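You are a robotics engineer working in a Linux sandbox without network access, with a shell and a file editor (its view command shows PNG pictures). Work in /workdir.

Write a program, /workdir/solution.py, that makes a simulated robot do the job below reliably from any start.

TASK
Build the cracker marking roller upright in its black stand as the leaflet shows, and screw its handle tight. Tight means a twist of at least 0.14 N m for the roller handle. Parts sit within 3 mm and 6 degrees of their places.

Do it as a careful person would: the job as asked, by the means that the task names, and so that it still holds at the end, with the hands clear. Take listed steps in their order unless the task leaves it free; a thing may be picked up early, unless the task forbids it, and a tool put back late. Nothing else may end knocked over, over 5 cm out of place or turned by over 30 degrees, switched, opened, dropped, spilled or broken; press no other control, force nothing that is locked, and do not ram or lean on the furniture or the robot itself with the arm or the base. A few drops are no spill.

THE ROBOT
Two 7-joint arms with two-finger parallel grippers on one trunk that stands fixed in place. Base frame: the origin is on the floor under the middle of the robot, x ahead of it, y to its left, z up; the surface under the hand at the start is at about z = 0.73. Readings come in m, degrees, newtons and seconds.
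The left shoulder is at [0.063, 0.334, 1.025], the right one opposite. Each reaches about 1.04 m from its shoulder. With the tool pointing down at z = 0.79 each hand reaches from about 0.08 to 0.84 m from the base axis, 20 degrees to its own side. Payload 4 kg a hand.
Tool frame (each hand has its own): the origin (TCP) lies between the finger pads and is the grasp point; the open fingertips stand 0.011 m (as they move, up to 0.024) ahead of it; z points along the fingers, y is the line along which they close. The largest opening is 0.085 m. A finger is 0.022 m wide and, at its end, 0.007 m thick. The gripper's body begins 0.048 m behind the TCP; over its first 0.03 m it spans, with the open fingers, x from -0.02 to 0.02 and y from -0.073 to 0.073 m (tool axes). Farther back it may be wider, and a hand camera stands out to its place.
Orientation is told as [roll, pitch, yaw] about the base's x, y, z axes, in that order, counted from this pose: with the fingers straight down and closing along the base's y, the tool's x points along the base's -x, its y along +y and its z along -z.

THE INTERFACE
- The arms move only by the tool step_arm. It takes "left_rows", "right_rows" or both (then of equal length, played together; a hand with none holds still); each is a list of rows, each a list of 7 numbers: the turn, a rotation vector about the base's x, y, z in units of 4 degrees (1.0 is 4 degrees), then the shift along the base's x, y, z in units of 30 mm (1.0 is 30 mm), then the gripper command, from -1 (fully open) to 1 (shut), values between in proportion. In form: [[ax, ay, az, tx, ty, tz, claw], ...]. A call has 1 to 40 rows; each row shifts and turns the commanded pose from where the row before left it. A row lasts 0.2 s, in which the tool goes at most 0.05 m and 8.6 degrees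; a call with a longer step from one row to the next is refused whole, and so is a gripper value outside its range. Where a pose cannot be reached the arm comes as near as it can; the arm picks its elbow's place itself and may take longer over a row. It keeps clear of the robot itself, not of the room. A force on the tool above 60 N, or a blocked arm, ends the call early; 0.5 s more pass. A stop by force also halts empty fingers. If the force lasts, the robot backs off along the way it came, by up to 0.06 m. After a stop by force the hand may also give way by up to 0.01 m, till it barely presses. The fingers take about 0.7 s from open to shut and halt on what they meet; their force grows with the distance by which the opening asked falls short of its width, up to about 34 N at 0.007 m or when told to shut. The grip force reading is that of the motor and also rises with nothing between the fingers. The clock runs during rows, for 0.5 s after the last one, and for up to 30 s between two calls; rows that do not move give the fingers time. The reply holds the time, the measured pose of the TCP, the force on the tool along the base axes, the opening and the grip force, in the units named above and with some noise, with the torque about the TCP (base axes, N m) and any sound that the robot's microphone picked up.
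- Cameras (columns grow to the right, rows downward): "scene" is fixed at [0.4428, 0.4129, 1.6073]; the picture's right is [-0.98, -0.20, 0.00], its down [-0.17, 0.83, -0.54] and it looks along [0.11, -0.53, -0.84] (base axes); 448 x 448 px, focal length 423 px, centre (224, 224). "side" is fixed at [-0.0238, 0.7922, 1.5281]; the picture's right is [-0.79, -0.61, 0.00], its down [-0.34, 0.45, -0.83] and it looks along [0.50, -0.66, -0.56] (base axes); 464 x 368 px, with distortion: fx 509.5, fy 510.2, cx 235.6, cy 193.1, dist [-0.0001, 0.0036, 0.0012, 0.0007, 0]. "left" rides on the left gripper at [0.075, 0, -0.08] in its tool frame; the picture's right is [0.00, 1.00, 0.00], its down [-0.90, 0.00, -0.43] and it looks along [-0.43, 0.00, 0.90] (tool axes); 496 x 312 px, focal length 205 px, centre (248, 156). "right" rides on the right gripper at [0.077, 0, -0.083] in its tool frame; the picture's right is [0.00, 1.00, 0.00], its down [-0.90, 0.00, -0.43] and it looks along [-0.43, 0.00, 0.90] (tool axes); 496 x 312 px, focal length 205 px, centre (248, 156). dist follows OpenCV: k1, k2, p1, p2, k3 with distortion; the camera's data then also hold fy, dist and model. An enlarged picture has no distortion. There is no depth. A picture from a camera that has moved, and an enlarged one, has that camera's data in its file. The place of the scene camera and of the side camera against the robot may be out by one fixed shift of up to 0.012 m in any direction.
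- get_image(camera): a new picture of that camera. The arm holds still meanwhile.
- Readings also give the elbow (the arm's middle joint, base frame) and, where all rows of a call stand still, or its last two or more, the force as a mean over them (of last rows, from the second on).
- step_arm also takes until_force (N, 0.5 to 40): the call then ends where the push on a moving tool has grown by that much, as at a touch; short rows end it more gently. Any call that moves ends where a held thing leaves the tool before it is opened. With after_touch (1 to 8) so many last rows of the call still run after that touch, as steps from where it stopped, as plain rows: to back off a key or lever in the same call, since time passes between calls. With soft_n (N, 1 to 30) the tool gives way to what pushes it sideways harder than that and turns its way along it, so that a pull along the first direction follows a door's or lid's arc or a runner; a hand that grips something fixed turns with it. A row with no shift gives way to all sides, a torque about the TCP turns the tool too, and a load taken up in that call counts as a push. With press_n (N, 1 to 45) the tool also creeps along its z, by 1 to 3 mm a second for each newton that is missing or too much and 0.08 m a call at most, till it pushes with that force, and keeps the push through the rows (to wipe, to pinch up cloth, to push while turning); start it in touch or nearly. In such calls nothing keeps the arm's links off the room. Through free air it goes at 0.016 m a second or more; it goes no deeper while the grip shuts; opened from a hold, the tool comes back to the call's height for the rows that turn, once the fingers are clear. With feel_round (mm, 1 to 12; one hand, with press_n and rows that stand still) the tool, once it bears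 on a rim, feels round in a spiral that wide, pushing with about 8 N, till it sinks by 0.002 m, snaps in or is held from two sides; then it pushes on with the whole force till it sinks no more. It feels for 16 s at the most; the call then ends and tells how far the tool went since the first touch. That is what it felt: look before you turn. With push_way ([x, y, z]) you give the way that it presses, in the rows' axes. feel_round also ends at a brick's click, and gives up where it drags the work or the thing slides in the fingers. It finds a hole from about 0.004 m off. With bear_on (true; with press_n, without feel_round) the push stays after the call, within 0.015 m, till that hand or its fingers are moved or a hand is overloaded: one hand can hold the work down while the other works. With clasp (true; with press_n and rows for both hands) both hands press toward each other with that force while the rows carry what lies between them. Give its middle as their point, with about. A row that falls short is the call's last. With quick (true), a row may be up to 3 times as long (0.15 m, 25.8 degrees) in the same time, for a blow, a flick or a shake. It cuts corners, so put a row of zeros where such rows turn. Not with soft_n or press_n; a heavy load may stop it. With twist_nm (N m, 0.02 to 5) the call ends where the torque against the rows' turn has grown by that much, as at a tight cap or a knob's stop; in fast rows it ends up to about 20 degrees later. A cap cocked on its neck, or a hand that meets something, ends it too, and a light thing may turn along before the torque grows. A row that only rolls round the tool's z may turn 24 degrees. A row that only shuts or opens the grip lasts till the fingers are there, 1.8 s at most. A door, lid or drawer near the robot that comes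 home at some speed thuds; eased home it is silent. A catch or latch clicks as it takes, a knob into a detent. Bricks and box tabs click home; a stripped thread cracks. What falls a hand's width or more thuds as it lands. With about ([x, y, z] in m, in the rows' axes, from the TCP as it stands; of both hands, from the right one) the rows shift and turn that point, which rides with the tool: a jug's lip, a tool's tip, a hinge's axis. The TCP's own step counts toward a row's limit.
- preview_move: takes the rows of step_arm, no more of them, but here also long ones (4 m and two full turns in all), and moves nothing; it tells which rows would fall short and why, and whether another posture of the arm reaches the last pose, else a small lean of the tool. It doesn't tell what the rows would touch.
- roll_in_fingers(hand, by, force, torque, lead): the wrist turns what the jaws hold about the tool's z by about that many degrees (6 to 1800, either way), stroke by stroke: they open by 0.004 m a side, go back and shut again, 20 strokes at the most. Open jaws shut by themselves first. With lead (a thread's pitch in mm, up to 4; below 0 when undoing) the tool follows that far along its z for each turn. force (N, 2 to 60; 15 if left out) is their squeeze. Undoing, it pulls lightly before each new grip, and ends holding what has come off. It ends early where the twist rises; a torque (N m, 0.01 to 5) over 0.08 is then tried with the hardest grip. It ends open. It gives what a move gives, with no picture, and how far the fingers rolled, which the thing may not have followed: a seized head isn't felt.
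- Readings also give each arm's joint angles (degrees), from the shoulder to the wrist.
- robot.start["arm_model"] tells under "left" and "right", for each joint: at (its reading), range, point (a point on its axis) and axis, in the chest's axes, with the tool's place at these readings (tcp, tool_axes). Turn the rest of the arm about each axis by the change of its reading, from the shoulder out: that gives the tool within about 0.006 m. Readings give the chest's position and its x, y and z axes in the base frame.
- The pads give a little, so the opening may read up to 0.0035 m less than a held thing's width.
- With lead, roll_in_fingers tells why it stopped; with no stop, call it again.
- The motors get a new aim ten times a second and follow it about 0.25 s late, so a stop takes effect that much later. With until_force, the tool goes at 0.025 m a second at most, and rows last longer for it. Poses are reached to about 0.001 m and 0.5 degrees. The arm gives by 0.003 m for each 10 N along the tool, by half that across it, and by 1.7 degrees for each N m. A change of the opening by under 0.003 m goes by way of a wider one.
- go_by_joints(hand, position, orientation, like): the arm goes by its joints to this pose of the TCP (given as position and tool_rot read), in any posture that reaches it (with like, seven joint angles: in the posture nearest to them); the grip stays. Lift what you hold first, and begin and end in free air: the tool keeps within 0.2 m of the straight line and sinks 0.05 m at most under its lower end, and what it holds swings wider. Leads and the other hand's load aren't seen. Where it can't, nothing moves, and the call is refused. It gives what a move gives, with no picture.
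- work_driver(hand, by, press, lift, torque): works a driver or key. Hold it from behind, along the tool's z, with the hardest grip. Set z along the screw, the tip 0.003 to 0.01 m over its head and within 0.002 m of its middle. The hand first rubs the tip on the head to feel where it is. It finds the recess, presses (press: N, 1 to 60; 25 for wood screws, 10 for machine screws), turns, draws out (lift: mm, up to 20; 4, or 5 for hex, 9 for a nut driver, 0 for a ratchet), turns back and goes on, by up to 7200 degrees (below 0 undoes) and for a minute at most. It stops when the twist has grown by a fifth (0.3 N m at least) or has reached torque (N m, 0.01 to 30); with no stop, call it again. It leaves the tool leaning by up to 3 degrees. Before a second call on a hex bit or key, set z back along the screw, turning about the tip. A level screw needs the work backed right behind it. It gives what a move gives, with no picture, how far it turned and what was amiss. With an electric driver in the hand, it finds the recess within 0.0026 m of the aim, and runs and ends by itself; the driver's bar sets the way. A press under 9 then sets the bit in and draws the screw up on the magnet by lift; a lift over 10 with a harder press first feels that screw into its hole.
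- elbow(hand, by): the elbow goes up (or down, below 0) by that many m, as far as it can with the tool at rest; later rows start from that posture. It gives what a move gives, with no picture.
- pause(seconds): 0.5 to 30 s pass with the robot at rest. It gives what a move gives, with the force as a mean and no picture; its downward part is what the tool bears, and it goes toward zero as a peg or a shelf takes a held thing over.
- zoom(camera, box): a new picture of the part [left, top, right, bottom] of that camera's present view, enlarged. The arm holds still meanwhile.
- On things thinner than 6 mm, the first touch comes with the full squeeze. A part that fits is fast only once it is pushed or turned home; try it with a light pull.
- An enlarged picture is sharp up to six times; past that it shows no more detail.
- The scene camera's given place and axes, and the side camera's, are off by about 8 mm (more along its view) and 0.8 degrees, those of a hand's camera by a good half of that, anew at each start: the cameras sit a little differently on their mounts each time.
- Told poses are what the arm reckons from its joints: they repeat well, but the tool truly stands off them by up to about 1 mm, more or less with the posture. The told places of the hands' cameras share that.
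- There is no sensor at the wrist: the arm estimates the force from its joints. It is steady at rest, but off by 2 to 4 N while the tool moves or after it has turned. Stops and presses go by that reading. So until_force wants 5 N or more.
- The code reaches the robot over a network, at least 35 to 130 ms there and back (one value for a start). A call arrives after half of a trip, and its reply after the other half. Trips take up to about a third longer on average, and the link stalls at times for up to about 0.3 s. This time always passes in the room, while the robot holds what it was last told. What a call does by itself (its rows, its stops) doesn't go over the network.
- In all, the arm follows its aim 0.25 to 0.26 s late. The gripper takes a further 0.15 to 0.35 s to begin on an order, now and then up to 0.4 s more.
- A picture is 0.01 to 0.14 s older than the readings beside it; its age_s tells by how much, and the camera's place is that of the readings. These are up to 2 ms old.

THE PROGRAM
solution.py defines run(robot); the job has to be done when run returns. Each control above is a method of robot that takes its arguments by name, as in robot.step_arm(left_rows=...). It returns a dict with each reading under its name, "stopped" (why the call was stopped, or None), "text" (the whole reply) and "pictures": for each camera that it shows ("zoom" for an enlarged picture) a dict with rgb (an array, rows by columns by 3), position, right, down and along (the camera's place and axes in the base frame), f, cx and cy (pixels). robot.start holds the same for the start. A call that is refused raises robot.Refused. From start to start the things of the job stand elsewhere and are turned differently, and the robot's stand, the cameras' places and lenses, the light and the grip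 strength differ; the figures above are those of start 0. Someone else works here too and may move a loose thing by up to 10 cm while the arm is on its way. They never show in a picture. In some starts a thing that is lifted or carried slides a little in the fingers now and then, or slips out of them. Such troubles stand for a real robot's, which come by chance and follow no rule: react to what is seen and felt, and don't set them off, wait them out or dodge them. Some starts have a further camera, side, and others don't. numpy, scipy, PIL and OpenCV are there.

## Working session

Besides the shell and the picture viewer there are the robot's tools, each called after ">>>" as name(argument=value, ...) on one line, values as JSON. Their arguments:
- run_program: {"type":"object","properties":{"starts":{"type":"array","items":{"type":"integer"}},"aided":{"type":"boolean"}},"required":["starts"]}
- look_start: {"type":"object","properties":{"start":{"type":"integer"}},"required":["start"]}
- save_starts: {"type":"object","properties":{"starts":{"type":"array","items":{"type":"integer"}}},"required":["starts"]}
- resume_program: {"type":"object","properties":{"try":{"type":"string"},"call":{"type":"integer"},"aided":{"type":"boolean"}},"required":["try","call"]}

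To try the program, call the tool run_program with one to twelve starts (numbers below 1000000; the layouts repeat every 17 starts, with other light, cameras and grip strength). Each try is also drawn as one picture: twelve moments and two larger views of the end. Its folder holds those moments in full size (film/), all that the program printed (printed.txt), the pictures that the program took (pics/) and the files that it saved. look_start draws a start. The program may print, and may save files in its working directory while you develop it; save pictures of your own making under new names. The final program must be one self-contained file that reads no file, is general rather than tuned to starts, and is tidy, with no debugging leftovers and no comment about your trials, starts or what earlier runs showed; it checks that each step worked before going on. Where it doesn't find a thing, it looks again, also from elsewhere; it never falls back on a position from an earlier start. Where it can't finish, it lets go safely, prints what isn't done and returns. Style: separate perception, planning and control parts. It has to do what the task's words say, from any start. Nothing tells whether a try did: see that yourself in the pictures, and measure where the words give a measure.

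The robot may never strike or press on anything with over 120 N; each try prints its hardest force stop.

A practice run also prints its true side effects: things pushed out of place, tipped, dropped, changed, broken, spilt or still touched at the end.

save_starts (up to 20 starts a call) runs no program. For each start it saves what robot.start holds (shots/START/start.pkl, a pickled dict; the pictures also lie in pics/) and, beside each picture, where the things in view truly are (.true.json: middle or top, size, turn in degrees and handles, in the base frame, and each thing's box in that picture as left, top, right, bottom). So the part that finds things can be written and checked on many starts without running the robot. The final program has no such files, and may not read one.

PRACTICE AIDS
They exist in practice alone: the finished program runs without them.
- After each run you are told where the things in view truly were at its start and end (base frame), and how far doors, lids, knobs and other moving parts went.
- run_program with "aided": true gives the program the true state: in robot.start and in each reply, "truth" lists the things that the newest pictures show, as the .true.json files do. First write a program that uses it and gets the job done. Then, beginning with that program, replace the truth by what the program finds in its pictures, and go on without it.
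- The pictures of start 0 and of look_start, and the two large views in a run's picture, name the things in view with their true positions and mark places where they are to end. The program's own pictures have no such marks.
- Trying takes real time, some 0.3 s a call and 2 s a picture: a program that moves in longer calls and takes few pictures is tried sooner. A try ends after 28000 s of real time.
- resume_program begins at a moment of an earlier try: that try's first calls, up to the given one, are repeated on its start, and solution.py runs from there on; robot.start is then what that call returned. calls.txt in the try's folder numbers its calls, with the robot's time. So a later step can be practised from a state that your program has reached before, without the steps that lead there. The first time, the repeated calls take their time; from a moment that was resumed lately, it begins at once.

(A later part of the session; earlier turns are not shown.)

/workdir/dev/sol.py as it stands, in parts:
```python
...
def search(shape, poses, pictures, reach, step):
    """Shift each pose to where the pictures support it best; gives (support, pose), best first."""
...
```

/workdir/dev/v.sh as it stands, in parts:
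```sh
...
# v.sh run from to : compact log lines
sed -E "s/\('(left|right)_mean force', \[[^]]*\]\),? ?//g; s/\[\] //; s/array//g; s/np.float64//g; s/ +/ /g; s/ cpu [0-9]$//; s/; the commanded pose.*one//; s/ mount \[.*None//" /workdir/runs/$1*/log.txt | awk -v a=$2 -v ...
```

```bash
cd /workdir; cat dev/v.sh; grep -n "Step 10" runs/022_start14/log.txt; awk '/Step 10/{f=1} f' runs/022_start14/log.txt | cut -c1-230 | sed 's/np.float64//g; s/array//g' | head -75
```

```text
#!/bin/bash
# v.sh run from to : compact log lines
sed -E "s/\('(left|right)_mean force', \[[^]]*\]\),? ?//g; s/\[\] //; s/array//g; s/np.float64//g; s/ +/ /g; s/ cpu [0-9]$//; s/; the commanded pose.*one//; s/ mount \[.*None//" /workdir/runs/$1*/log.txt | awk -v a=$2 -v b=$3 '/^[0-9]+ /{n=$1} n>=a&&n<=b' | cut -c1-${4:-200}
401:!! Step 10: the guide ring is in place.
!! Step 10: the guide ring is in place.
> rank_grasps [('l', 30, 0.0, 1.8), ('l', 30, 0.0, 2.0), ('l', 30, 0.0, 2.0), ('l', 30, 0.0, 2.2), ('r', 15, 0.0, 2.2)] cpu 4
269 t566/1233 l step n3 d[0. 0. 0.] c-0.04  [0.34, 0.4999, 1.0] w 0.0444 F [0.6, 0.4, -0.8] Tz 0.04   
270 t569/1238 r go_b   [0.4997, -0.5003, 0.9999] w 0.0788 F [1.1, 0.9, -0.5] Tz -0.01   ('J', [3, 27, 37, 85, -17, 74, 6])
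271 t570/1239 r step n3 d[0.3 0.3 0.1] c-0.84  [0.5, -0.5, 1.0] w 0.0788 F [-0.2, -0.8, 0.6] Tz 0.14   
> follow_route right cost -2.2 lean None at [ 0.5 -0.5  1. ] z [ 0.  0. -1.] J [  2  27  37  85 -16  74   6] cpu 0
272 t572/1242 l go_b   [0.5208, 0.3271, 1.0386] w 0.0444 F [1.2, 1.0, -1.5] Tz -0.15   ('J', [-1, 15, -1, 91, 0, 64, 25])
273 t574/1245 l go_b   [0.4985, -0.1791, 0.9837] w 0.0444 F [0.1, 1.0, -1.1] Tz -0.2   ('J', [23, 42, -25, 72, -17, 49, 5])
274 t577/1249 l go_b   [0.3107, -0.408, 0.8535] w 0.0444 F [0.1, 1.6, -0.5] Tz -0.08   ('J', [51, 66, -35, 46, 12, 52, 45])
275 t579/1251 l step n3 d[-0.   0.3 -0.3] c-0.04  [0.3107, -0.4078, 0.8535] w 0.0444 F [0.4, 1.3, 0.3] Tz -0.14   
> follow_route left cost 1.8 lean (30, 0.0) at [ 0.311 -0.408  0.853] z [-0.19 -0.46 -0.87] J [ 51  67 -37  45  14  53  44] cpu 0
276 t580/1253 l step n3 d[0. 0. 0.] c-0.04  [0.3107, -0.4078, 0.8534] w 0.0444 F [-0.5, 1.8, -0.2] Tz -0.08   
277 zoom left [153, 130, 339, 247] mount [ 77.2  -0.1 -83.8] [-25.45   0.1   90.09] None
# 052_see_again handle [0.92, 0.92] (([ 0.3087, -0.4133,  0.77  ]), 'moved', ([0.6, 0.6, 0. ]), 'tilt', 0, 0)
# 053_with_hole_found [-0.  0.  1.] [-0.  0.  1.]
278 t581/1255 l step n3 d[ 0.6  0.6 -0.2] c-0.04  [0.311, -0.407, 0.8528] w 0.0444 F [-0.9, 1.0, -0.8] Tz -0.09   
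279 t585/1260 l step n14 d[  0.3  -0.2 -59.6] c-0.04 {'until_force': 6.0} [0.3106, -0.4066, 0.7923] w 0.0444 F [1.4, -0.3, 0.5] Tz 0.0   
> feel left 1.3 cpu 0
280 t586/1268 l step n3 d[0. 0. 0.] c1.00  [0.311, -0.4065, 0.7932] w 0.024 F [1.8, 0.2, 1.4] Tz -0.07   
281 t588/1274 l step n6 d[ 0.3 -0.7 60. ] c1.00  [0.312, -0.4078, 0.8528] w 0.024 F [1.5, -0.4, -0.8] Tz -0.08   
282 zoom left [136, 126, 355, 264] mount [ 77.4  -0.3 -84.1] [-25.47   0.08  90.08] None
# 054_see_held handle [] ('moved', ([-0.4,  0. , -0.7]), 'turned', ([0. , 0.6, 0. ]))
283 t597/1291 l go_b   [0.4618, -0.0279, 1.0178] w 0.024 F [0.8, -1.2, -0.1] Tz 0.21   ('J', [43, 28, -23, 85, 43, 69, -95])
284 t598/1293 l step n3 d[ 0.3 -0.2  0.1] c1.00  [0.4622, -0.0283, 1.0178] w 0.024 F [1.3, -0.8, -0.5] Tz 0.2   
> follow_route left cost 1.1 lean None at [ 0.462 -0.028  1.018] z [ 0.47  0.14 -0.87] J [ 41  28 -26  85  44  70 -96] cpu 0
285 zoom left [172, 108, 320, 202] mount [ 77.7   0.1 -83.8] [-25.51   0.08  90.06] None
# 055_see_seat False [0.42, 0.08] stand [ 0.5271 -0.0122  0.76  ] axle [ 0.  0. 16.] tip [ 0.5271 -0.0122  0.946 ] [0. 0.]
286 zoom left [0, 0, 496, 312] mount [ 77.7   0.1 -83.9] [-25.51   0.09  90.05] None
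287 t602/1301 l go_b   [0.4769, -0.0016, 1.018] w 0.024 F [0.3, -1.5, -1.1] Tz 0.18   ('J', [32, 18, -20, 99, 35, 45, -60])
288 t603/1303 l step n3 d[-0.2  0.5 -0. ] c1.00  [0.4765, -0.0005, 1.0181] w 0.024 F [1.4, -1.1, -0.5] Tz 0.11   
> follow_route left cost 0.5 lean None at [ 0.477 -0.001  1.018] z [ 0.48 -0.1  -0.87] J [ 32  18 -21  99  36  45 -60] cpu 0
289 zoom left [172, 109, 321, 203] mount [ 77.4  -0.1 -83.8] [-25.53   0.03  90.01] None
# 056_see_seat True [0.63, 0.84] stand [ 0.5128 -0.013   0.76  ] axle [ 2.  -2.2 16. ] tip [ 0.5114 -0.0122  0.9459] [-1.4  0.8]
290 t605/1307 l step n4 d[28.5 -9.9 -5.2] c1.00  [0.5053, -0.0102, 1.0122] w 0.024 F [-0.1, 2.4, -0.6] Tz 0.13   
291 zoom left [135, 127, 355, 265] mount [ 77.6   0.3 -83.7] [-25.51   0.06  90.07] None
# 057_see_held handle [] ('moved', ([ 0.5, -0. ,  0. ]), 'turned', ([0. , 0.5, 0. ]))
292 t606/1310 l step n3 d[-0.5 -0.2  0.5] c1.00  [0.5046, -0.0111, 1.0134] w 0.024 F [0.6, 1.6, -1.4] Tz 0.14   
293 t608/1313 l step n4 d[  0.2   0.7 -10.7] c1.00  [0.5051, -0.0101, 1.0025] w 0.024 F [0.3, -0.3, -0.2] Tz 0.24   
294 t609/1314 l step n3 d[-0.3 -0.3  0.2] c1.00  [0.505, -0.0101, 1.0025] w 0.024 F [0.3, 0.7, -0.2] Tz 0.15   
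295 t610/1317 l step n3 d[-0.2 -0.3  0.2] c1.00  [0.5041, -0.0111, 1.0026] w 0.024 F [1.7, -0.1, 0.0] Tz 0.12   
296 t611/1325 l step n6 d[  0.9   0.5 -16.9] c1.00 {'until_force': 6.0} [0.5047, -0.0114, 1.0006] w 0.024 F [-1.3, 0.3, -3.0] Tz -0.05 STOP stopped in row 3 (left hand): the force on the tool changed by as much as was asked; the c
297 t613/1334 l step n5 d[  0.3   0.8 -14.9] c1.00 {'until_force': 6.0} [0.5053, -0.0103, 0.9925] w 0.024 F [-1.1, 0.5, 0.4] Tz -0.08 STOP stopped in row 4 (left hand): the force on the tool changed by as much as was asked; the co
298 t614/1342 l step n4 d[-0.3 -0.3 -6.8] c1.00 {'until_force': 6.0} [0.5054, -0.0107, 0.9924] w 0.024 F [1.9, -1.1, 0.3] Tz 0.04 STOP stopped in row 3 (left hand): the force on the tool changed by as much as was asked; the comman
> feel left 6.7 cpu 0
299 t616/1352 l step n5 d[-0.6  0.3 22.3] c1.00  [0.5046, -0.0104, 1.0142] w 0.024 F [0.1, -1.3, -4.6] Tz 0.16   
300 t617/1362 l go_b   [0.5038, -0.01, 1.0531] w 0.024 F [2.2, -2.4, -3.9] Tz 0.27   ('J', [31, 20, -21, 90, 31, 52, -53])
301 t621/1387 l go_b   [0.4744, 0.0199, 1.0267] w 0.024 F [1.7, -4.6, 8.1] Tz 0.12   ('J', [15, 13, -22, 105, 1, 32, 6])
302 t622/1395 l step n3 d[-0.9  3.5 -9. ] c1.00  [0.4747, 0.0222, 1.0263] w 0.024 F [0.1, -4.8, 18.3] Tz 0.07   
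303 t624/1406 l step n3 d[-1.2  1.2 -8.6] c1.00  [0.4749, 0.0226, 1.026] w 0.0244 F [-1.0, -4.0, 32.7] Tz 0.13   
304 t625/1418 l step n3 d[-1.4  0.8 -8.3] c1.00  [0.473, 0.0233, 1.0163] w 0.024 F [0.2, -3.6, 31.3] Tz 0.15   
> follow_route left cost 1.0 lean None at [0.474 0.023 1.018] z [ 0.35 -0.33 -0.88] J [ 17  13 -20 105   2  33   6] cpu 0
305 zoom left [171, 105, 320, 199] mount [ 77.9  -0.1 -83.7] [-25.52   0.04  90.05] None
# 058_see_seat False [0.62, 0.26] stand [ 0.5128 -0.0129  0.76  ] axle [ 0.  0. 16.] tip [ 0.5128 -0.0129  0.946 ] [0. 0.]
306 zoom left [0, 0, 496, 312] mount [ 77.9  -0.1 -83.7] [-25.52   0.03  90.06] None
!! With the handle: the handle did not go in as it was held.
307 t631/1485 l go_b   [0.3677, 0.0101, 1.0298] w 0.024 F [-0.5, 0.0, -3.7] Tz 0.04   ('J', [-2, 24, -41, 93, -14, 66, 90])
308 t633/1508 l go_b   [0.3827, 0.005, 0.9495] w 0.0244 F [0.1, 0.4, 2.4] Tz -0.27 STOP stopped (left hand): the force on the tool passed its limit at 63 N (the readings are from after the stop); th  ('J', [1, 33, -38, 97, -12, 56
!! With the handle: the left arm did not get there (stopped (left hand): the force on the tool passed its limit at 63 N (the readings are from after the stop); the commanded pose is now the measured one).
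309 t634/1528 l go_b   [0.3869, 0.0035, 0.9491] w 0.0248 F [0.4, -0.9, 0.7] Tz -0.05 STOP stopped (left hand): the force on the tool passed its limit at 67 N (the readings are from after the stop); th  ('J', [2, 35, -39, 93, -10, 
!! With the handle: the left arm did not get there (stopped (left hand): the force on the tool passed its limit at 67 N (the readings are from after the stop); the commanded pose is now the measured one).
310 t636/1548 l go_b   [0.3912, 0.0029, 0.9461] w 0.0256 F [1.2, 0.6, 1.6] Tz -0.07 STOP stopped (left hand): the force on the tool passed its limit at 70 N (the readings are from after the stop); th  ('J', [2, 37, -39, 91, -8, 62
!! With the handle: the left arm did not get there (stopped (left hand): the force on the tool passed its limit at 70 N (the readings are from after the stop); the commanded pose is now the measured one).
311 t638/1563 l go_b   [0.3932, 0.0018, 0.9456] w 0.0256 F [0.3, -0.4, 0.6] Tz -0.02 STOP stopped (left hand): the force on the tool passed its limit at 63 N (the readings are from after the stop); th  ('J', [3, 38, -40, 89, -6, 6
!! With the handle: the left arm did not get there (stopped (left hand): the force on the tool passed its limit at 63 N (the readings are from after the stop); the commanded pose is now the measured one).
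312 t639/1579 l go_b   [0.3954, 0.0007, 0.946] w 0.0256 F [2.1, -1.2, 0.3] Tz -0.23 STOP stopped (left hand): the force on the tool passed its limit at 66 N (the readings are from after the stop); th  ('J', [3, 39, -40, 88, -6, 65
!! With the handle: the left arm did not get there (stopped (left hand): the force on the tool passed its limit at 66 N (the readings are from after the stop); the commanded pose is now the measured one).
313 t641/1595 l go_b   [0.397, 0.0003, 0.9458] w 0.0256 F [0.8, -1.7, -1.3] Tz -0.26 STOP stopped (left hand): the force on the tool passed its limit at 67 N (the readings are from after the stop); th  ('J', [3, 39, -40, 87, -5, 6
!! With the handle: the left arm did not get there (stopped (left hand): the force on the tool passed its limit at 67 N (the readings are from after the stop); the commanded pose is now the measured one).
314 t642/1613 l go_b   [0.3979, -0.0001, 0.9459] w 0.0256 F [1.7, -1.1, 2.4] Tz -0.23 STOP stopped (left hand): the force on the tool passed its limit at 78 N (the readings are from after the stop); th  ('J', [3, 40, -40, 86, -4, 
!! While clearing the left hand: the left arm did not get there (stopped (left hand): the force on the tool passed its limit at 78 N (the readings are from after the stop); the commanded pose is now the measured one).
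!! Not done; still to be mounted: handle.
```

```bash
cd /workdir; for s in 0 7 19 10 22 1 3 8 11 15 16; do echo "== $s"; awk '/Step 10/{f=1} f' runs/022_start$s/log.txt | awk '/twist_nm/{exit} 1' | tac | awk '/see_seat/{c++} c<1' | tac | grep -E "until_force|feel left" | sed -E "s/ +/ /g; s/\{'until_force': 6.0\}//; s/STOP.*/STOP/; s/^[0-9]+ t[^ ]+ . step//; s/c1.00//; s/cpu 0//; s/Tz [^ ]+//; s/w 0.02[0-9]*//" | tr '\n' ' ' ; echo; done
```

```text
== 0
 n6 d[ -0.1 -0.9 -16.2]   [0.6566, -0.0764, 0.9936]  F [-1.7, 0.5, 3.3]   > feel left 3.8  
== 7
 n6 d[ -0.3 -0.2 -17.2]   [0.6803, -0.3016, 0.9932]  F [1.3, -2.3, 1.3]  STOP  n3 d[ 0.5 -0.2 -3. ]   [0.6806, -0.3018, 0.9931]  F [-0.6, 1.9, 3.0]   > feel left 2.9  
== 19
 n6 d[ -0.1 0. -17.2]   [0.4649, 0.0099, 1.0035]  F [-0.4, 0.2, -1.8]  STOP  n5 d[ -0.9 -0.8 -13.8]   [0.4632, 0.0087, 0.9942]  F [0.5, 0.2, 1.5]  STOP  n3 d[ 0.8 0.4 -4.5]   [0.4634, 0.009, 0.9942]  F [-0.1, -0.2, 0.4]  STOP > feel left 4.5  
== 10
 n6 d[ 0.8 0.4 -17.1]   [0.4749, -0.0484, 0.994]  F [-1.3, -1.1, 1.4]  STOP  n3 d[-1.2 0.1 -3.6]   [0.4737, -0.0482, 0.9941]  F [-0.5, 0.4, 5.6]   > feel left 3.7  
== 22
 n6 d[ -0.3 0.3 -16.9]   [0.6842, 0.032, 0.9891]  F [-1.6, 0.1, 5.4]   > feel left 2.3  
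== 1
 n6 d[ -0.7 0.4 -17.1]   [0.5613, -0.1129, 0.9955]  F [0.7, 0.7, 1.3]  STOP  n4 d[-0.1 -0.9 -5.4]   [0.5613, -0.1132, 0.9954]  F [0.1, 0.1, 0.5]  STOP > feel left 5.3  
== 3
 n6 d[ -0. -0.1 -17.3]   [0.6857, -0.0377, 0.9932]  F [-0.4, 1.1, 1.5]  STOP  n3 d[-0. -0.1 -3. ]   [0.6855, -0.0378, 0.9931]  F [-0.7, -0.5, 3.6]   > feel left 2.9  
== 8
 n6 d[ -0.2 -0.3 -17. ]   [0.6925, -0.0403, 0.9931]  F [0.8, 0.7, 0.5]  STOP  n3 d[-0.2 -0.5 -3.8]   [0.6924, -0.0403, 0.9931]  F [0.1, -0.3, 1.7]  STOP > feel left 3.8  
== 11
 n6 d[ -0.3 -0.4 -17.1]   [0.6143, -0.0714, 0.9943]  F [-2.0, -0.9, 3.7]   > feel left 4.3  
== 15
 n6 d[ 0.3 -0.9 -17.1]   [0.7039, -0.0395, 0.9897]  F [-1.4, 2.1, 2.6]  STOP > feel left 2.2  
== 16
 n6 d[ -0.1 -0.1 -17. ]   [0.521, -0.1023, 1.0052]  F [-0.3, -1.1, 1.4]  STOP  n5 d[ 0. -0.1 -14.8]   [0.5213, -0.1018, 0.9954]  F [0.3, -0.6, -0.9]  STOP  n4 d[-0.3 -0.6 -5. ]   [0.5214, -0.1017, 0.9954]  F [-0.1, 0.2, 1.3]  STOP > feel left 5.1  
```

```bash
cd /workdir; awk '/Step 10/{f=1} f' runs/022_start16/log.txt | awk '/twist_nm/{exit} 1' | sed -E 's/np.float64//g; s/array//g; s/ +/ /g; s/ mount \[.*None//; s/STOP.*/STOP/' | grep -v "zoom\|n3 d\[0. 0. 0.\]" | cut -c1-150 | sed -n 1,75p
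```

```text
!! Step 10: the guide ring is in place.
> rank_grasps [('r', 0, 0.0, 0.7), ('r', 0, 0.0, 0.8), ('r', 15, 0.0, 0.8), ('r', 0, 0.0, 0.9), ('r', 0, 0.0, 0.9)] cpu 4
299 t578/1251 r go_b [0.4925, -0.0876, 1.0373] w 0.0441 F [-0.2, 0.1, 0.3] Tz -0.01 ('J', [55, 19, 11, 93, 28, 62, -84])
300 t584/1257 r go_b [0.5369, -0.4421, 0.8586] w 0.0441 F [-1.4, -0.3, 0.5] Tz 0.1 ('J', [-11, 36, 4, 94, -3, 51, 15])
301 t585/1259 r step n3 d[ 0.1 0.5 -0. ] c-0.04 [0.537, -0.4408, 0.8586] w 0.0441 F [1.5, 0.3, 2.4] Tz -0.24 
> follow_route right cost 0.7 lean (0, 0.0) at [ 0.537 -0.442 0.859] z [-0. 0. -1.] J [-10 36 5 94 -4 51 16] cpu 0
# 056_see_again handle [0.94, 0.79] (([ 0.5378, -0.4411, 0.7728]), 'moved', ([0.8, 0.5, 2.8]), 'tilt', 0, 1)
# 057_with_hole_found [-0.0192 0.0033 0.9998] [-0.0192 0.0033 0.9998]
304 t588/1264 r step n3 d[ 0.4 -0.1 2.9] c-0.04 [0.5377, -0.4415, 0.8619] w 0.0441 F [-1.6, 1.7, 1.8] Tz -0.06 
305 t592/1268 r step n15 d[ -0.4 0.5 -60.5] c-0.04 {'until_force': 6.0} [0.5375, -0.4418, 0.8004] w 0.0441 F [2.0, -1.0, -1.4] Tz 0.1 
> feel left 1.3 cpu 0
307 t595/1280 r step n6 d[-0.2 0.7 60.9] c1.00 [0.537, -0.4404, 0.8614] w 0.0239 F [1.1, 0.2, -3.1] Tz -0.29 
# 058_see_held handle [] ('moved', ([0.5, 0. , 0. ]), 'turned', ([-0. , 0.2, -0. ]))
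309 t598/1288 r go_b [0.489, -0.1342, 1.024] w 0.0239 F [0.9, -1.8, -1.8] Tz -0.15 ('J', [23, 24, -2, 80, 1, 76, 22])
310 t600/1290 r step n3 d[ 0.3 -0.5 -0.5] c1.00 [0.4893, -0.1348, 1.0228] w 0.0239 F [0.9, -1.6, -2.1] Tz -0.15 
> follow_route right cost 0.5 lean None at [ 0.489 -0.135 1.023] z [-0. -0. -1.] J [24 24 -1 81 1 76 22] cpu 0
# 059_see_seat True [0.62, 0.76] stand [ 0.5211 -0.1022 0.76 ] axle [-2. -1.9 16. ] tip [ 0.5211 -0.1025 0.946 ] [-0. -0.3]
312 t602/1294 r step n5 d[32. 32.5 -4.3] c1.00 [0.5219, -0.103, 1.0187] w 0.0239 F [1.4, -2.8, -0.8] Tz -0.02 
# 060_see_held handle [] ('moved', ([ 0.2, 0. , -0.1]), 'turned', ([-0. , 0.1, -0. ]))
314 t603/1297 r step n3 d[-0.6 0.7 -0.3] c1.00 [0.521, -0.102, 1.0187] w 0.0239 F [1.7, -2.1, -2.8] Tz -0.29 
315 t604/1299 r step n4 d[ 0.3 -0.3 -10.3] c1.00 [0.5212, -0.102, 1.0086] w 0.0239 F [0.3, -3.2, -1.2] Tz 0.13 
316 t605/1305 r step n6 d[ -0. -0.4 -17.2] c1.00 {'until_force': 6.0} [0.522, -0.1021, 1.0064] w 0.0239 F [0.1, 0.8, 1.0] Tz -0.22 STOP
317 t606/1314 r step n6 d[ -0.8 -0.3 -15. ] c1.00 {'until_force': 6.0} [0.5215, -0.102, 1.0054] w 0.0239 F [1.2, 1.0, -1.2] Tz 0.09 STOP
> feel left 14.0 cpu 0
318 t608/1319 r step n4 d[-0.2 -0.3 15. ] c1.00 [0.5214, -0.1028, 1.0212] w 0.0239 F [0.9, -0.5, -0.7] Tz 0.19 
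319 t610/1323 r go_b [0.5222, -0.1028, 1.0618] w 0.0239 F [1.2, 0.6, 0.0] Tz -0.01 ('J', [25, 29, -3, 65, 2, 86, 20])
320 t612/1328 r go_b [0.511, -0.1459, 1.0237] w 0.0239 F [1.7, 0.7, -0.7] Tz 0.08 ('J', [22, 26, -1, 78, 1, 77, 54])
321 t614/1330 r step n3 d[ 0.2 -0.3 -0.3] c1.00 [0.5112, -0.1467, 1.0236] w 0.0239 F [2.3, 0.3, -1.4] Tz 0.01 
> follow_route right cost 0.2 lean None at [ 0.511 -0.146 1.023] z [-0. -0.01 -1. ] J [22 26 0 78 0 77 55] cpu 0
# 061_see_seat True [0.54, 0.78] stand [ 0.5209 -0.1019 0.76 ] axle [-1.9 1. 16. ] tip [ 0.5211 -0.1026 0.946 ] [ 0.2 -0.6]
323 t615/1334 r step n5 d[10.2 43.6 -5.2] c1.00 [0.5215, -0.103, 1.018] w 0.0239 F [2.2, -0.2, -2.4] Tz 0.12 
# 062_see_held handle [] ('moved', ([ 0., 0., -0.]), 'turned', ([-0., 0., -0.]))
325 t616/1337 r step n3 d[-0.1 -0.1 0.4] c1.00 [0.5216, -0.1031, 1.0188] w 0.0239 F [0.4, -1.7, -2.0] Tz 0.1 
326 t618/1341 r step n4 d[ -0.2 0. -10.4] c1.00 [0.5216, -0.1036, 1.0082] w 0.0239 F [1.2, 0.0, -1.2] Tz -0.01 
327 t619/1343 r step n3 d[-0.2 0.5 0.2] c1.00 [0.5207, -0.1024, 1.0081] w 0.0239 F [0.2, -0.5, -1.2] Tz 0.11 
328 t620/1345 r step n3 d[ 0.7 -0.7 0.3] c1.00 [0.5218, -0.1035, 1.008] w 0.0239 F [-0.3, 0.7, -2.2] Tz -0.08 
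329 t621/1350 r step n6 d[ -0.5 0.5 -16.6] c1.00 {'until_force': 6.0} [0.5224, -0.103, 1.0062] w 0.0239 F [0.0, -0.6, 2.4] Tz 0.04 STOP
330 t622/1358 r step n5 d[ -1.1 0. -14.8] c1.00 {'until_force': 6.0} [0.522, -0.1025, 1.0062] w 0.0239 F [-1.2, 0.4, 0.3] Tz 0.14 STOP
> feel left 14.8 cpu 0
331 t624/1362 r step n4 d[-0.6 -0.6 14.2] c1.00 [0.5213, -0.104, 1.0199] w 0.0239 F [0.2, -0.5, -1.7] Tz 0.1 
332 t626/1367 r go_b [0.5219, -0.104, 1.0605] w 0.0239 F [0.9, -1.6, -0.8] Tz -0.04 ('J', [25, 29, -2, 66, 1, 86, 50])
333 t628/1371 r go_b [0.5351, -0.1468, 1.0234] w 0.0239 F [2.3, 0.7, 0.0] Tz 0.09 ('J', [21, 29, 0, 73, 0, 79, 86])
334 t630/1373 r step n3 d[-0.4 0.7 -0. ] c1.00 [0.534, -0.1455, 1.0233] w 0.0239 F [1.0, 1.4, -1.1] Tz 0.17 
> follow_route right cost 0.2 lean None at [ 0.535 -0.146 1.023] z [ 0. -0.01 -1. ] J [21 28 0 73 0 79 86] cpu 0
# 063_see_seat True [0.56, 0.77] stand [ 0.5205 -0.1019 0.76 ] axle [-0.1 2.8 16. ] tip [ 0.5208 -0.1027 0.9459] [ 0.3 -0.8]
336 t631/1376 r step n5 d[-13. 42. -5.] c1.00 [0.5211, -0.1034, 1.0184] w 0.0239 F [0.0, -0.7, -1.1] Tz 0.14 
# 064_see_held handle [] ('moved', ([ 0., 0., -0.]), 'turned', ([-0., 0., -0.]))
338 t632/1379 r step n3 d[-0.1 -0.1 -0.1] c1.00 [0.5212, -0.1035, 1.0183] w 0.0239 F [-0.5, -0.6, -0.9] Tz 0.16 
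339 t634/1382 r step n4 d[ -0.2 -0. -10. ] c1.00 [0.5209, -0.1032, 1.0079] w 0.0239 F [-1.4, 0.0, -0.2] Tz 0.13 
340 t635/1384 r step n3 d[ 0.1 -0.3 0.4] c1.00 [0.5212, -0.1043, 1.009] w 0.0239 F [-0.2, -0.5, -1.2] Tz 0.05 
341 t636/1386 r step n3 d[-0.2 0.8 -0.7] c1.00 [0.5213, -0.1035, 1.0078] w 0.0239 F [-1.0, -0.7, -2.7] Tz -0.07 
342 t638/1391 r step n6 d[ -0.4 0.2 -16.5] c1.00 {'until_force': 6.0} [0.5214, -0.1027, 1.0061] w 0.0239 F [0.7, -1.0, 1.9] Tz -0.05 STOP
343 t639/1397 r step n5 d[ -0.5 -0.6 -14.8] c1.00 {'until_force': 6.0} [0.5211, -0.1026, 1.0061] w 0.0239 F [0.6, 0.0, 0.0] Tz 0.03 STOP
> feel left 14.8 cpu 0
344 t640/1400 r step n4 d[-0.1 -0.9 14.2] c1.00 [0.5211, -0.1041, 1.0201] w 0.0239 F [0.2, 0.2, -1.1] Tz 0.1 
!! With the handle: the handle did not go in as it was held.
345 t642/1403 r go_b [0.5212, -0.1037, 1.0606] w 0.0239 F [-1.4, 1.3, -0.6] Tz 0.21 ('J', [25, 29, -2, 66, 1, 86, 80])
346 t643/1406 r go_b [0.4703, 0.0494, 1.0294] w 0.0239 F [0.8, -0.5, -0.8] Tz 0.1 ('J', [42, 36, -1, 59, 1, 85, 77])
347 t645/1409 r go_b [0.4701, 0.0487, 0.8568] w 0.0239 F [1.2, 1.4, 0.7] Tz 0.35 ('J', [42, 44, -1, 78, 1, 59, 76])
348 t646/1411 r step n3 d[0.3 0.5 0.6] c1.00 [0.4704, 0.0497, 0.8581] w 0.0239 F [0.3, 1.2, 0.6] Tz 0.15 
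> follow_route right cost 0.3 lean None at [0.47 0.049 0.857] z [ 0. -0.01 -1. ] J [43 44 0 78 0 59 77] cpu 0
349 t650/1419 r step n15 d[ 0. -0.5 -64.7] c1.00 {'until_force': 6.0} [0.4709, 0.0496, 0.8006] w 0.0239 F [1.6, -0.2, 0.4] Tz 0.15 STOP
350 t651/1425 r step n4 d[-0.5 -0.4 -7.2] c1.00 {'until_force': 6.0} [0.4708, 0.0496, 0.8006] w 0.0239 F [0.1, -0.8, 0.2] Tz -0.13 STOP
> feel left 7.2 cpu 0
352 t654/1431 r step n6 d[-0.4 -0.4 56.8] c-0.04 [0.4705, 0.0495, 0.8572] w 0.0437 F [-1.3, -1.1, -1.6] Tz -0.22 
353 t657/1435 r go_b [0.4709, 0.0494, 1.0298] w 0.0437 F [-1.8, -0.6, -1.3] Tz -0.33 ('J', [41, 36, -4, 59, 2, 85, 76])
354 t660/1439 r go_b [0.5, -0.4301, 1.0002] w 0.0437 F [-0.1, 1.5, -0.2] Tz -0.05 ('J', [-13, 22, 0, 88, 0, 70, 43])
355 t661/1440 r step n3 d[ 0. 0.1 -0.2] c-0.04 [0.5001, -0.4301, 1.0001] w 0.0437 F [-0.4, 1.8, -0.3] Tz -0.04 
> follow_route right cost -1.9 lean None at [ 0.5 -0.43 1. ] z [ 0. 0. -1.] J [-13 22 0 88 0 70 43] cpu 0
356 t667/1447 l go_b [0.3359, 0.0889, 1.0659] w 0.0544 F [0.9, 0.8, 0.5] Tz 0.07 ('J', [42, -2, -16, 110, 24, 60, -68])
357 t668/1448 l step n3 d[-0.4 0.5 0.3] c-0.27 [0.3351, 0.0899, 1.0662] w 0.0544 F [-0.4, 0.2, 1.1] Tz 0.04 
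> follow_route left cost 0.3 lean None at [0.335 0.089 1.066] z [ 0.42 -0. -0.91] J [ 45 -2 -13 110 24 60 -68] cpu 0
359 t678/1461 l go_b [0.4399, 0.2091, 1.0663] w 0.0544 F [-1.0, 0.2, -0.8] Tz 0.01 ('J', [0, 11, 2, 96, -26, 76, 99])
360 t679/1463 l step n3 d[ 0.2 0.1 -0.1] c-0.27 [0.4399, 0.2092, 1.0663] w 0.0544 F [-0.7, 0.3, -1.0] Tz 0.02 
> follow_route left cost 0.5 lean None at [0.44 0.209 1.066] z [-0. -0.42 -0.91] J [ 0 11 2 96 -26 76 99] cpu 0
```

```bash
cd /workdir; for s in 19; do awk '/did not go in/{exit} 1' runs/022_start$s/log.txt | tac | awk '/Step [0-9]/{print; exit} 1' | tac | sed -E 's/np.float64//g; s/array//g; s/ +/ /g; s/ mount \[.*None//; s/STOP.*/STOP/' | grep -E "^#|^!|^> f|until_force" | cut -c1-170; done; grep -A40 "did not go in" runs/022_start19/log.txt | grep -E "^#|^!" | cut -c1-170 | head -20
```

```text
!! Step 1: the axle is in place.
> follow_route left cost 1.4 lean (56, 0.0) at [0.354 0.285 0.821] z [-0.41 -0.72 -0.56] J [-60 78 -68 103 22 70 106] cpu 0
# 008_see_again guide ring [0.91, 0.91] (([0.3494, 0.2787, 0.745 ]), 'moved', ([-0.2, 0.8, 0. ]), 'tilt', 0, 0)
70 t170/396 l step n15 d[ -0.3 0.4 -60.8] c-0.84 {'until_force': 6.0} [0.3535, 0.2852, 0.7606] w 0.0781 F [0.4, 1.0, -1.8] Tz 0.07 
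> feel left 0.9 cpu 0
# 009_see_held guide ring [0.92, 0.92] ('moved', ([-0.1, 0. , 0.3]), 'turned', ([0. , 0.7, 0.1]))
> follow_route left cost 0.8 lean None at [0.485 0.085 0.987] z [-0.23 -0.79 -0.57] J [-37 63 -77 91 6 57 82] cpu 0
# 010_see_seat True [0.23, 0.46] stand [0.4632 0.0102 0.76 ] axle [ 1.8 2.9 16. ] tip [0.4647 0.0159 0.946 ] [1.5 5.7]
# 011_see_held guide ring [0.87, 0.88] ('moved', ([-0., 0., -0.]), 'turned', ([-0., 0., -0.]))
82 t185/432 l step n31 d[ 0.1 -2.2 -144.3] c1.00 {'until_force': 6.0} [0.467, 0.0225, 0.9665] w 0.058 F [0.8, 0.4, 1.5] Tz -0.08 STOP
83 t186/435 l step n30 d[ 0.1 -1.5 -138.6] c1.00 {'until_force': 6.0} [0.4674, 0.0223, 0.9665] w 0.058 F [1.1, -0.2, 0.7] Tz -0.22 STOP
> feel left 138.6 cpu 0
> follow_route left cost 0.6 lean None at [0.486 0.091 0.987] z [-0.23 -0.79 -0.57] J [-37 61 -74 91 2 58 86] cpu 0
# 012_see_seat True [0.4, 0.42] stand [0.4632 0.0102 0.76 ] axle [ 1.7 2.9 16. ] tip [0.4645 0.0158 0.946 ] [1.3 5.6]
# 013_see_held guide ring [0.88, 0.89] ('moved', ([ 0., -0., -0.]), 'turned', ([0., 0., 0.]))
93 t197/460 l step n31 d[ 0.2 -2.1 -144.3] c1.00 {'until_force': 6.0} [0.4672, 0.0228, 0.9665] w 0.058 F [0.1, -0.4, 1.7] Tz -0.09 STOP
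94 t198/464 l step n30 d[ -0.2 -1.9 -138.6] c1.00 {'until_force': 6.0} [0.4669, 0.0223, 0.9665] w 0.058 F [0.4, -0.5, -0.4] Tz -0.04 STOP
> feel left 138.6 cpu 0
> follow_route left cost 1.7 lean None at [0.52 0.07 0.987] z [-0.59 -0.57 -0.57] J [-11 68 -62 50 2 99 103] cpu 0
# 014_see_seat True [0.2, 0.37] stand [0.4632 0.0102 0.76 ] axle [ 1.8 4. 16. ] tip [0.4675 0.0142 0.946 ] [4.4 4. ]
# 015_see_held guide ring [0.89, 0.9] ('moved', ([-0. , 0. , 0.1]), 'turned', ([-0.1, 0.4, -0.1]))
105 t212/490 l step n31 d[ -2.3 -0.1 -144.1] c1.00 {'until_force': 6.0} [0.4738, 0.0192, 0.9666] w 0.058 F [-0.9, 1.0, -0.5] Tz 0.1 STOP
106 t213/494 l step n30 d[ -2.8 0.2 -138.6] c1.00 {'until_force': 6.0} [0.4737, 0.0192, 0.9666] w 0.058 F [-0.3, 1.7, 0.6] Tz 0.14 STOP
> feel left 138.6 cpu 0
!! With the guide ring: the guide ring did not go in as it was held.
# 016_read_survey 10 of 10 board [ 0.4777 -0.0601  0.735 ] stand [0.4636 0.009  0.76  ] leaflet [ 0.7297 -0.1523  0.73  ]
#     guide ring [ 0.4526 -0.3049  0.745 ] 0
#     guide ring [ 0.5772 -0.1222  0.745 ] 0
#     marking wheel [ 0.6397 -0.3601  0.7459] 28
#     long spacer [ 0.5389 -0.384   0.751 ] 0
#     marking wheel [0.6338 0.0105 0.746 ] 0
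#     handle [ 0.5065 -0.2324  0.77  ] 0
#     marking wheel [0.3263 0.1682 0.746 ] 0
#     short spacer [ 0.4684 -0.4243  0.7445] 38
#     short spacer [0.5153 0.1256 0.746 ] 0
#     long spacer [ 0.6501 -0.236   0.7462] 22
```

```bash
cd /workdir; for s in 0 7 19 10 22 1 3 8 11 15 16; do echo "$s: $(grep -c twist_nm runs/022_start$s/log.txt) twist calls, $(grep twist_nm runs/022_start$s/log.txt | grep -c STOP) stops; felt: $(grep felt_twist runs/022_start$s/log.txt | awk '{print $3}' | tr '\n' ' ')"; done
```

```text
0: 53 twist calls, 6 stops; felt: -0.01 0.01 0.2 0.14 0.08 0.15 0.26 
7: 70 twist calls, 30 stops; felt: 0.17 0.08 -0.04 -0.01 -0.05 0.12 0.1 0.04 -0.0 0.07 -0.02 -0.02 0.18 0.03 -0.01 0.09 0.05 -0.01 0.07 -0.09 0.15 -0.0 0.08 0.13 0.2 0.14 0.13 0.03 -0.06 0.24 
19: 67 twist calls, 23 stops; felt: -0.03 0.01 -0.02 -0.02 -0.12 0.07 0.08 0.03 0.01 -0.09 -0.05 0.02 0.1 0.02 0.07 -0.02 0.14 0.15 0.2 0.21 0.07 0.16 0.24 
10: 60 twist calls, 13 stops; felt: -0.04 -0.02 -0.08 0.07 0.06 -0.09 -0.07 0.11 0.14 0.2 0.16 0.1 0.29 
22: 49 twist calls, 2 stops; felt: 0.04 0.3 
1: 57 twist calls, 9 stops; felt: 0.02 -0.09 0.2 0.05 0.06 0.05 0.18 0.19 0.26 
3: 66 twist calls, 24 stops; felt: 0.02 0.02 0.03 -0.01 0.02 -0.03 0.01 -0.02 -0.02 -0.01 0.02 -0.01 0.04 -0.02 -0.02 0.02 -0.0 -0.01 0.07 0.23 0.18 0.15 0.18 0.16 0.33 
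8: 56 twist calls, 9 stops; felt: 0.03 -0.06 0.02 0.11 -0.01 0.0 0.2 0.21 0.26 
11: 57 twist calls, 10 stops; felt: -0.01 -0.01 0.02 0.04 0.0 0.02 -0.0 0.02 0.12 0.2 0.43 
15: 84 twist calls, 51 stops; felt: -0.08 -0.05 0.01 0.04 0.06 -0.04 0.04 0.08 -0.12 0.02 -0.01 0.05 -0.01 0.02 -0.05 0.12 0.1 0.02 0.01 -0.09 0.02 -0.03 -0.1 -0.01 0.07 -0.03 -0.11 -0.05 0.07 -0.12 0.03 -0.01 -0.01 -0.02 -0.02 -0.05 0.09 0.1 -0.01 0.23 0.23 0.16 0.22 -0.02 0.2 0.18 -0.01 0.14 0.06 0.2 0.31 
16: 64 twist calls, 24 stops; felt: -0.11 -0.01 -0.25 -0.11 0.04 -0.02 0.02 -0.08 -0.05 0.01 -0.19 0.05 -0.15 0.14 0.18 0.01 0.13 -0.06 -0.04 0.08 -0.14 0.17 0.11 0.25 
```

```bash
cd /workdir; cat > dev/scr.py <<'EOF'
import re,sys
for s in sys.argv[2:]:
    out=[]
    for l in open('/workdir/runs/%s_start%s/log.txt'%(sys.argv[1],s)):
        if 'twist_nm' in l:
            w=float(re.search(r' w ([\d.]+)',l)[1]); tz=float(re.search(r'Tz (\S+)',l)[1]); n=re.search(r' n(\d+)',l)[1]; row=re.search(r'in row (\d+)',l)
            out.append('%.1f/%.2f%s'%(w*1000,tz,'S'+row[1] if row else ''))
        elif 'felt_twist' in l: out.append('[%s]'%l.split()[2])
        elif ' n17 ' in l and out: out.append('|')
    print(s,'strokes',out.count('|'),' '.join(out[-26:]))
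EOF
python3 dev/scr.py 022 0 7 19 10 22 1 3 8 11 15 16
```

```text
0 strokes 16 | 23.9/-0.01 23.9/-0.07 23.9/0.12 | 23.9/-0.01 23.9/0.05 23.9/0.03 | 23.9/0.02 23.9/0.10 23.9/0.01 | 23.9/-0.06 23.9/0.02 24.8/0.09 [0.2] | 25.2/0.23S3 [0.14] 25.9/-0.05S2 [0.08] 25.9/0.22S2 [0.15] 26.8/0.22S2 [0.26]
7 strokes 16 | 24.0/-0.09 24.0/-0.14 24.0/-0.04S4 [-0.09] 24.0/0.04S3 [0.15] 24.3/0.08S2 [-0.0] | 25.2/0.05S3 [0.08] 25.5/0.11S2 [0.13] 25.5/0.28S2 [0.2] 26.4/0.16S2 [0.14] 26.7/0.08S2 [0.13] 26.7/0.24S2 [0.03] 27.3/0.03S2 [-0.06] 27.9/0.18S3 [0.24]
19 strokes 16 23.9/0.26S5 [0.1] 23.9/-0.09 | 23.9/0.22S8 [0.02] 23.9/-0.16 23.9/-0.03S6 [0.07] 23.9/0.13S2 [-0.02] 24.5/-0.04S3 [0.14] | 25.7/0.09S3 [0.15] 25.7/0.25S2 [0.2] 25.7/0.21S2 [0.21] 26.0/0.06S2 [0.07] 26.0/0.15S2 [0.16] 26.0/0.27S2 [0.24]
10 strokes 16 | 24.0/-0.03 24.0/0.02 24.0/-0.15 | 24.0/-0.02 24.0/-0.06 24.0/0.06S4 [0.06] 24.0/-0.12S3 [-0.09] 24.0/0.13S3 [-0.07] | 25.7/0.15S3 [0.11] 25.7/0.04S2 [0.14] 25.9/0.26S2 [0.2] 25.9/0.31S2 [0.16] 25.9/0.30S2 [0.1] 25.9/-0.02S2 [0.29]
22 strokes 16 24.0/0.04 24.0/0.05 24.0/0.03 | 24.0/0.04 24.0/-0.03 24.0/-0.04 | 24.0/-0.04 24.0/0.00 24.0/-0.11 | 24.0/0.00 24.0/-0.05 24.0/0.06 | 24.0/0.11 24.0/-0.10 24.0/0.07 | 24.0/0.01 24.0/0.12 24.7/0.16 | 27.1/0.16S4 [0.3]
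1 strokes 16 24.0/-0.04 24.0/0.00 24.0/0.04 | 24.0/-0.10 24.0/0.05 24.0/-0.05 | 24.0/-0.06 24.0/-0.12 24.0/0.07 | 24.0/-0.16 24.0/0.07S6 [0.06] 24.4/0.15 24.4/0.14 | 24.0/0.27S3 [0.05] 25.2/0.12S3 [0.18] 25.6/0.24S2 [0.19] 26.0/0.25S2 [0.26]
3 strokes 16 23.9/-0.05 23.9/-0.06 | 23.9/0.21S7 [-0.0] 23.9/0.07 23.9/-0.07 | 23.9/0.18S5 [-0.01] 23.9/0.08 24.4/0.11S7 [0.07] 24.7/0.06 [0.23] | 25.5/0.23S3 [0.18] 26.5/0.19S2 [0.15] 26.8/0.25S2 [0.18] 27.3/0.09S3 [0.16] 28.1/0.30S2 [0.33]
8 strokes 16 | 24.1/0.02 24.1/-0.08 24.1/0.09 | 24.1/0.01 24.1/-0.06 24.1/0.14 | 24.1/0.07S6 [-0.01] 24.1/0.01 24.1/0.10 | 24.1/-0.09 24.1/0.10S3 [0.0] 24.1/0.04 24.4/0.15 | 25.2/0.17S3 [0.2] 27.4/0.21S3 [0.21] 27.8/0.20S2 [0.26]
11 strokes 16 23.9/-0.06 23.9/0.14S7 [0.02] 23.9/-0.17 | 23.9/-0.06 23.9/0.14S5 [-0.0] 23.9/-0.13 23.9/0.32S3 [0.02] 23.9/-0.10 | 23.9/0.05 23.9/-0.16 23.9/0.08 | 23.9/0.08 23.9/-0.02 25.5/0.02 [0.12] | 28.9/0.23S6 [0.2] 28.9/0.18S2 [0.43]
15 strokes 16 25.5/0.11S2 [-0.01] 27.8/0.21S3 [0.23] 27.8/0.13S2 [0.23] 28.5/-0.01S2 [0.16] 28.5/0.15S2 [0.22] 29.2/0.06S3 [-0.02] 29.2/0.18S2 [0.2] 29.2/0.14S2 [0.18] 29.2/-0.04S2 [-0.01] 29.6/0.17S2 [0.14] 29.2/0.37S2 [0.06] 29.2/0.18S2 [0.2] 29.6/0.16S2 [0.31]
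16 strokes 16 [0.14] | 23.9/0.19S7 [0.18] 23.9/0.11S3 [0.01] 23.9/-0.18 23.9/0.09 | 23.9/0.07S5 [0.13] 23.9/0.07S2 [-0.06] 23.9/0.13S8 [-0.04] 23.9/-0.12S7 [0.08] 23.9/0.13S2 [-0.14] 23.9/0.16S3 [0.17] | 23.9/0.15S2 [0.11] 24.8/0.19S3 [0.25]
```

```bash
cd /workdir; ls runs | tr '\n' ' '; echo; ls dev; for d in runs/*; do n=$(grep -c "twist\|roll_in" $d/calls.txt 2>/dev/null); [ "$n" != 0 ] && echo -n "$d:$n "; done; echo; tail -3 runs/022_start22/calls.txt | cut -c1-300; awk '/felt_twist/{c++} c==1' runs/022_start16/log.txt | grep " n1 " | head -40 | sed -E 's/.*Tz ([^ ]+).*/\1/' | tr '\n' ' '
```

```text
002_start0 003_start0 004_start1 005_start1 006_start1 007_start1 008_start0 009_start0 010_start0 010_start14 011_start17 011_start19 011_start21 011_start22 011_start24 011_start26 011_start29 011_start30 011_start31 012_start1 013_start1 014_start1 015_start1 016_start1 016_start18 016_start35 018_start19 018_start22 018_start26 018_start31 019_start19 020_start1 021_start0 021_start19 021_start21 021_start22 022_start0 022_start1 022_start10 022_start11 022_start14 022_start15 022_start16 022_start19 022_start22 022_start3 022_start7 022_start8 
__pycache__
ed.py
fake.py
h.py
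kin.py
log.py
mk.sh
mont.py
o.py
p.py
scr.py
sol.py
u.py
v.sh
xl.py
runs/013_start1:4 runs/014_start1:3 
408 805.2 s zoom
409 810.2 s go_by_joints
410 811.3 s step_arm
0.06 0.08 0.08 0.09 0.13 0.1 0.05 0.06 
```

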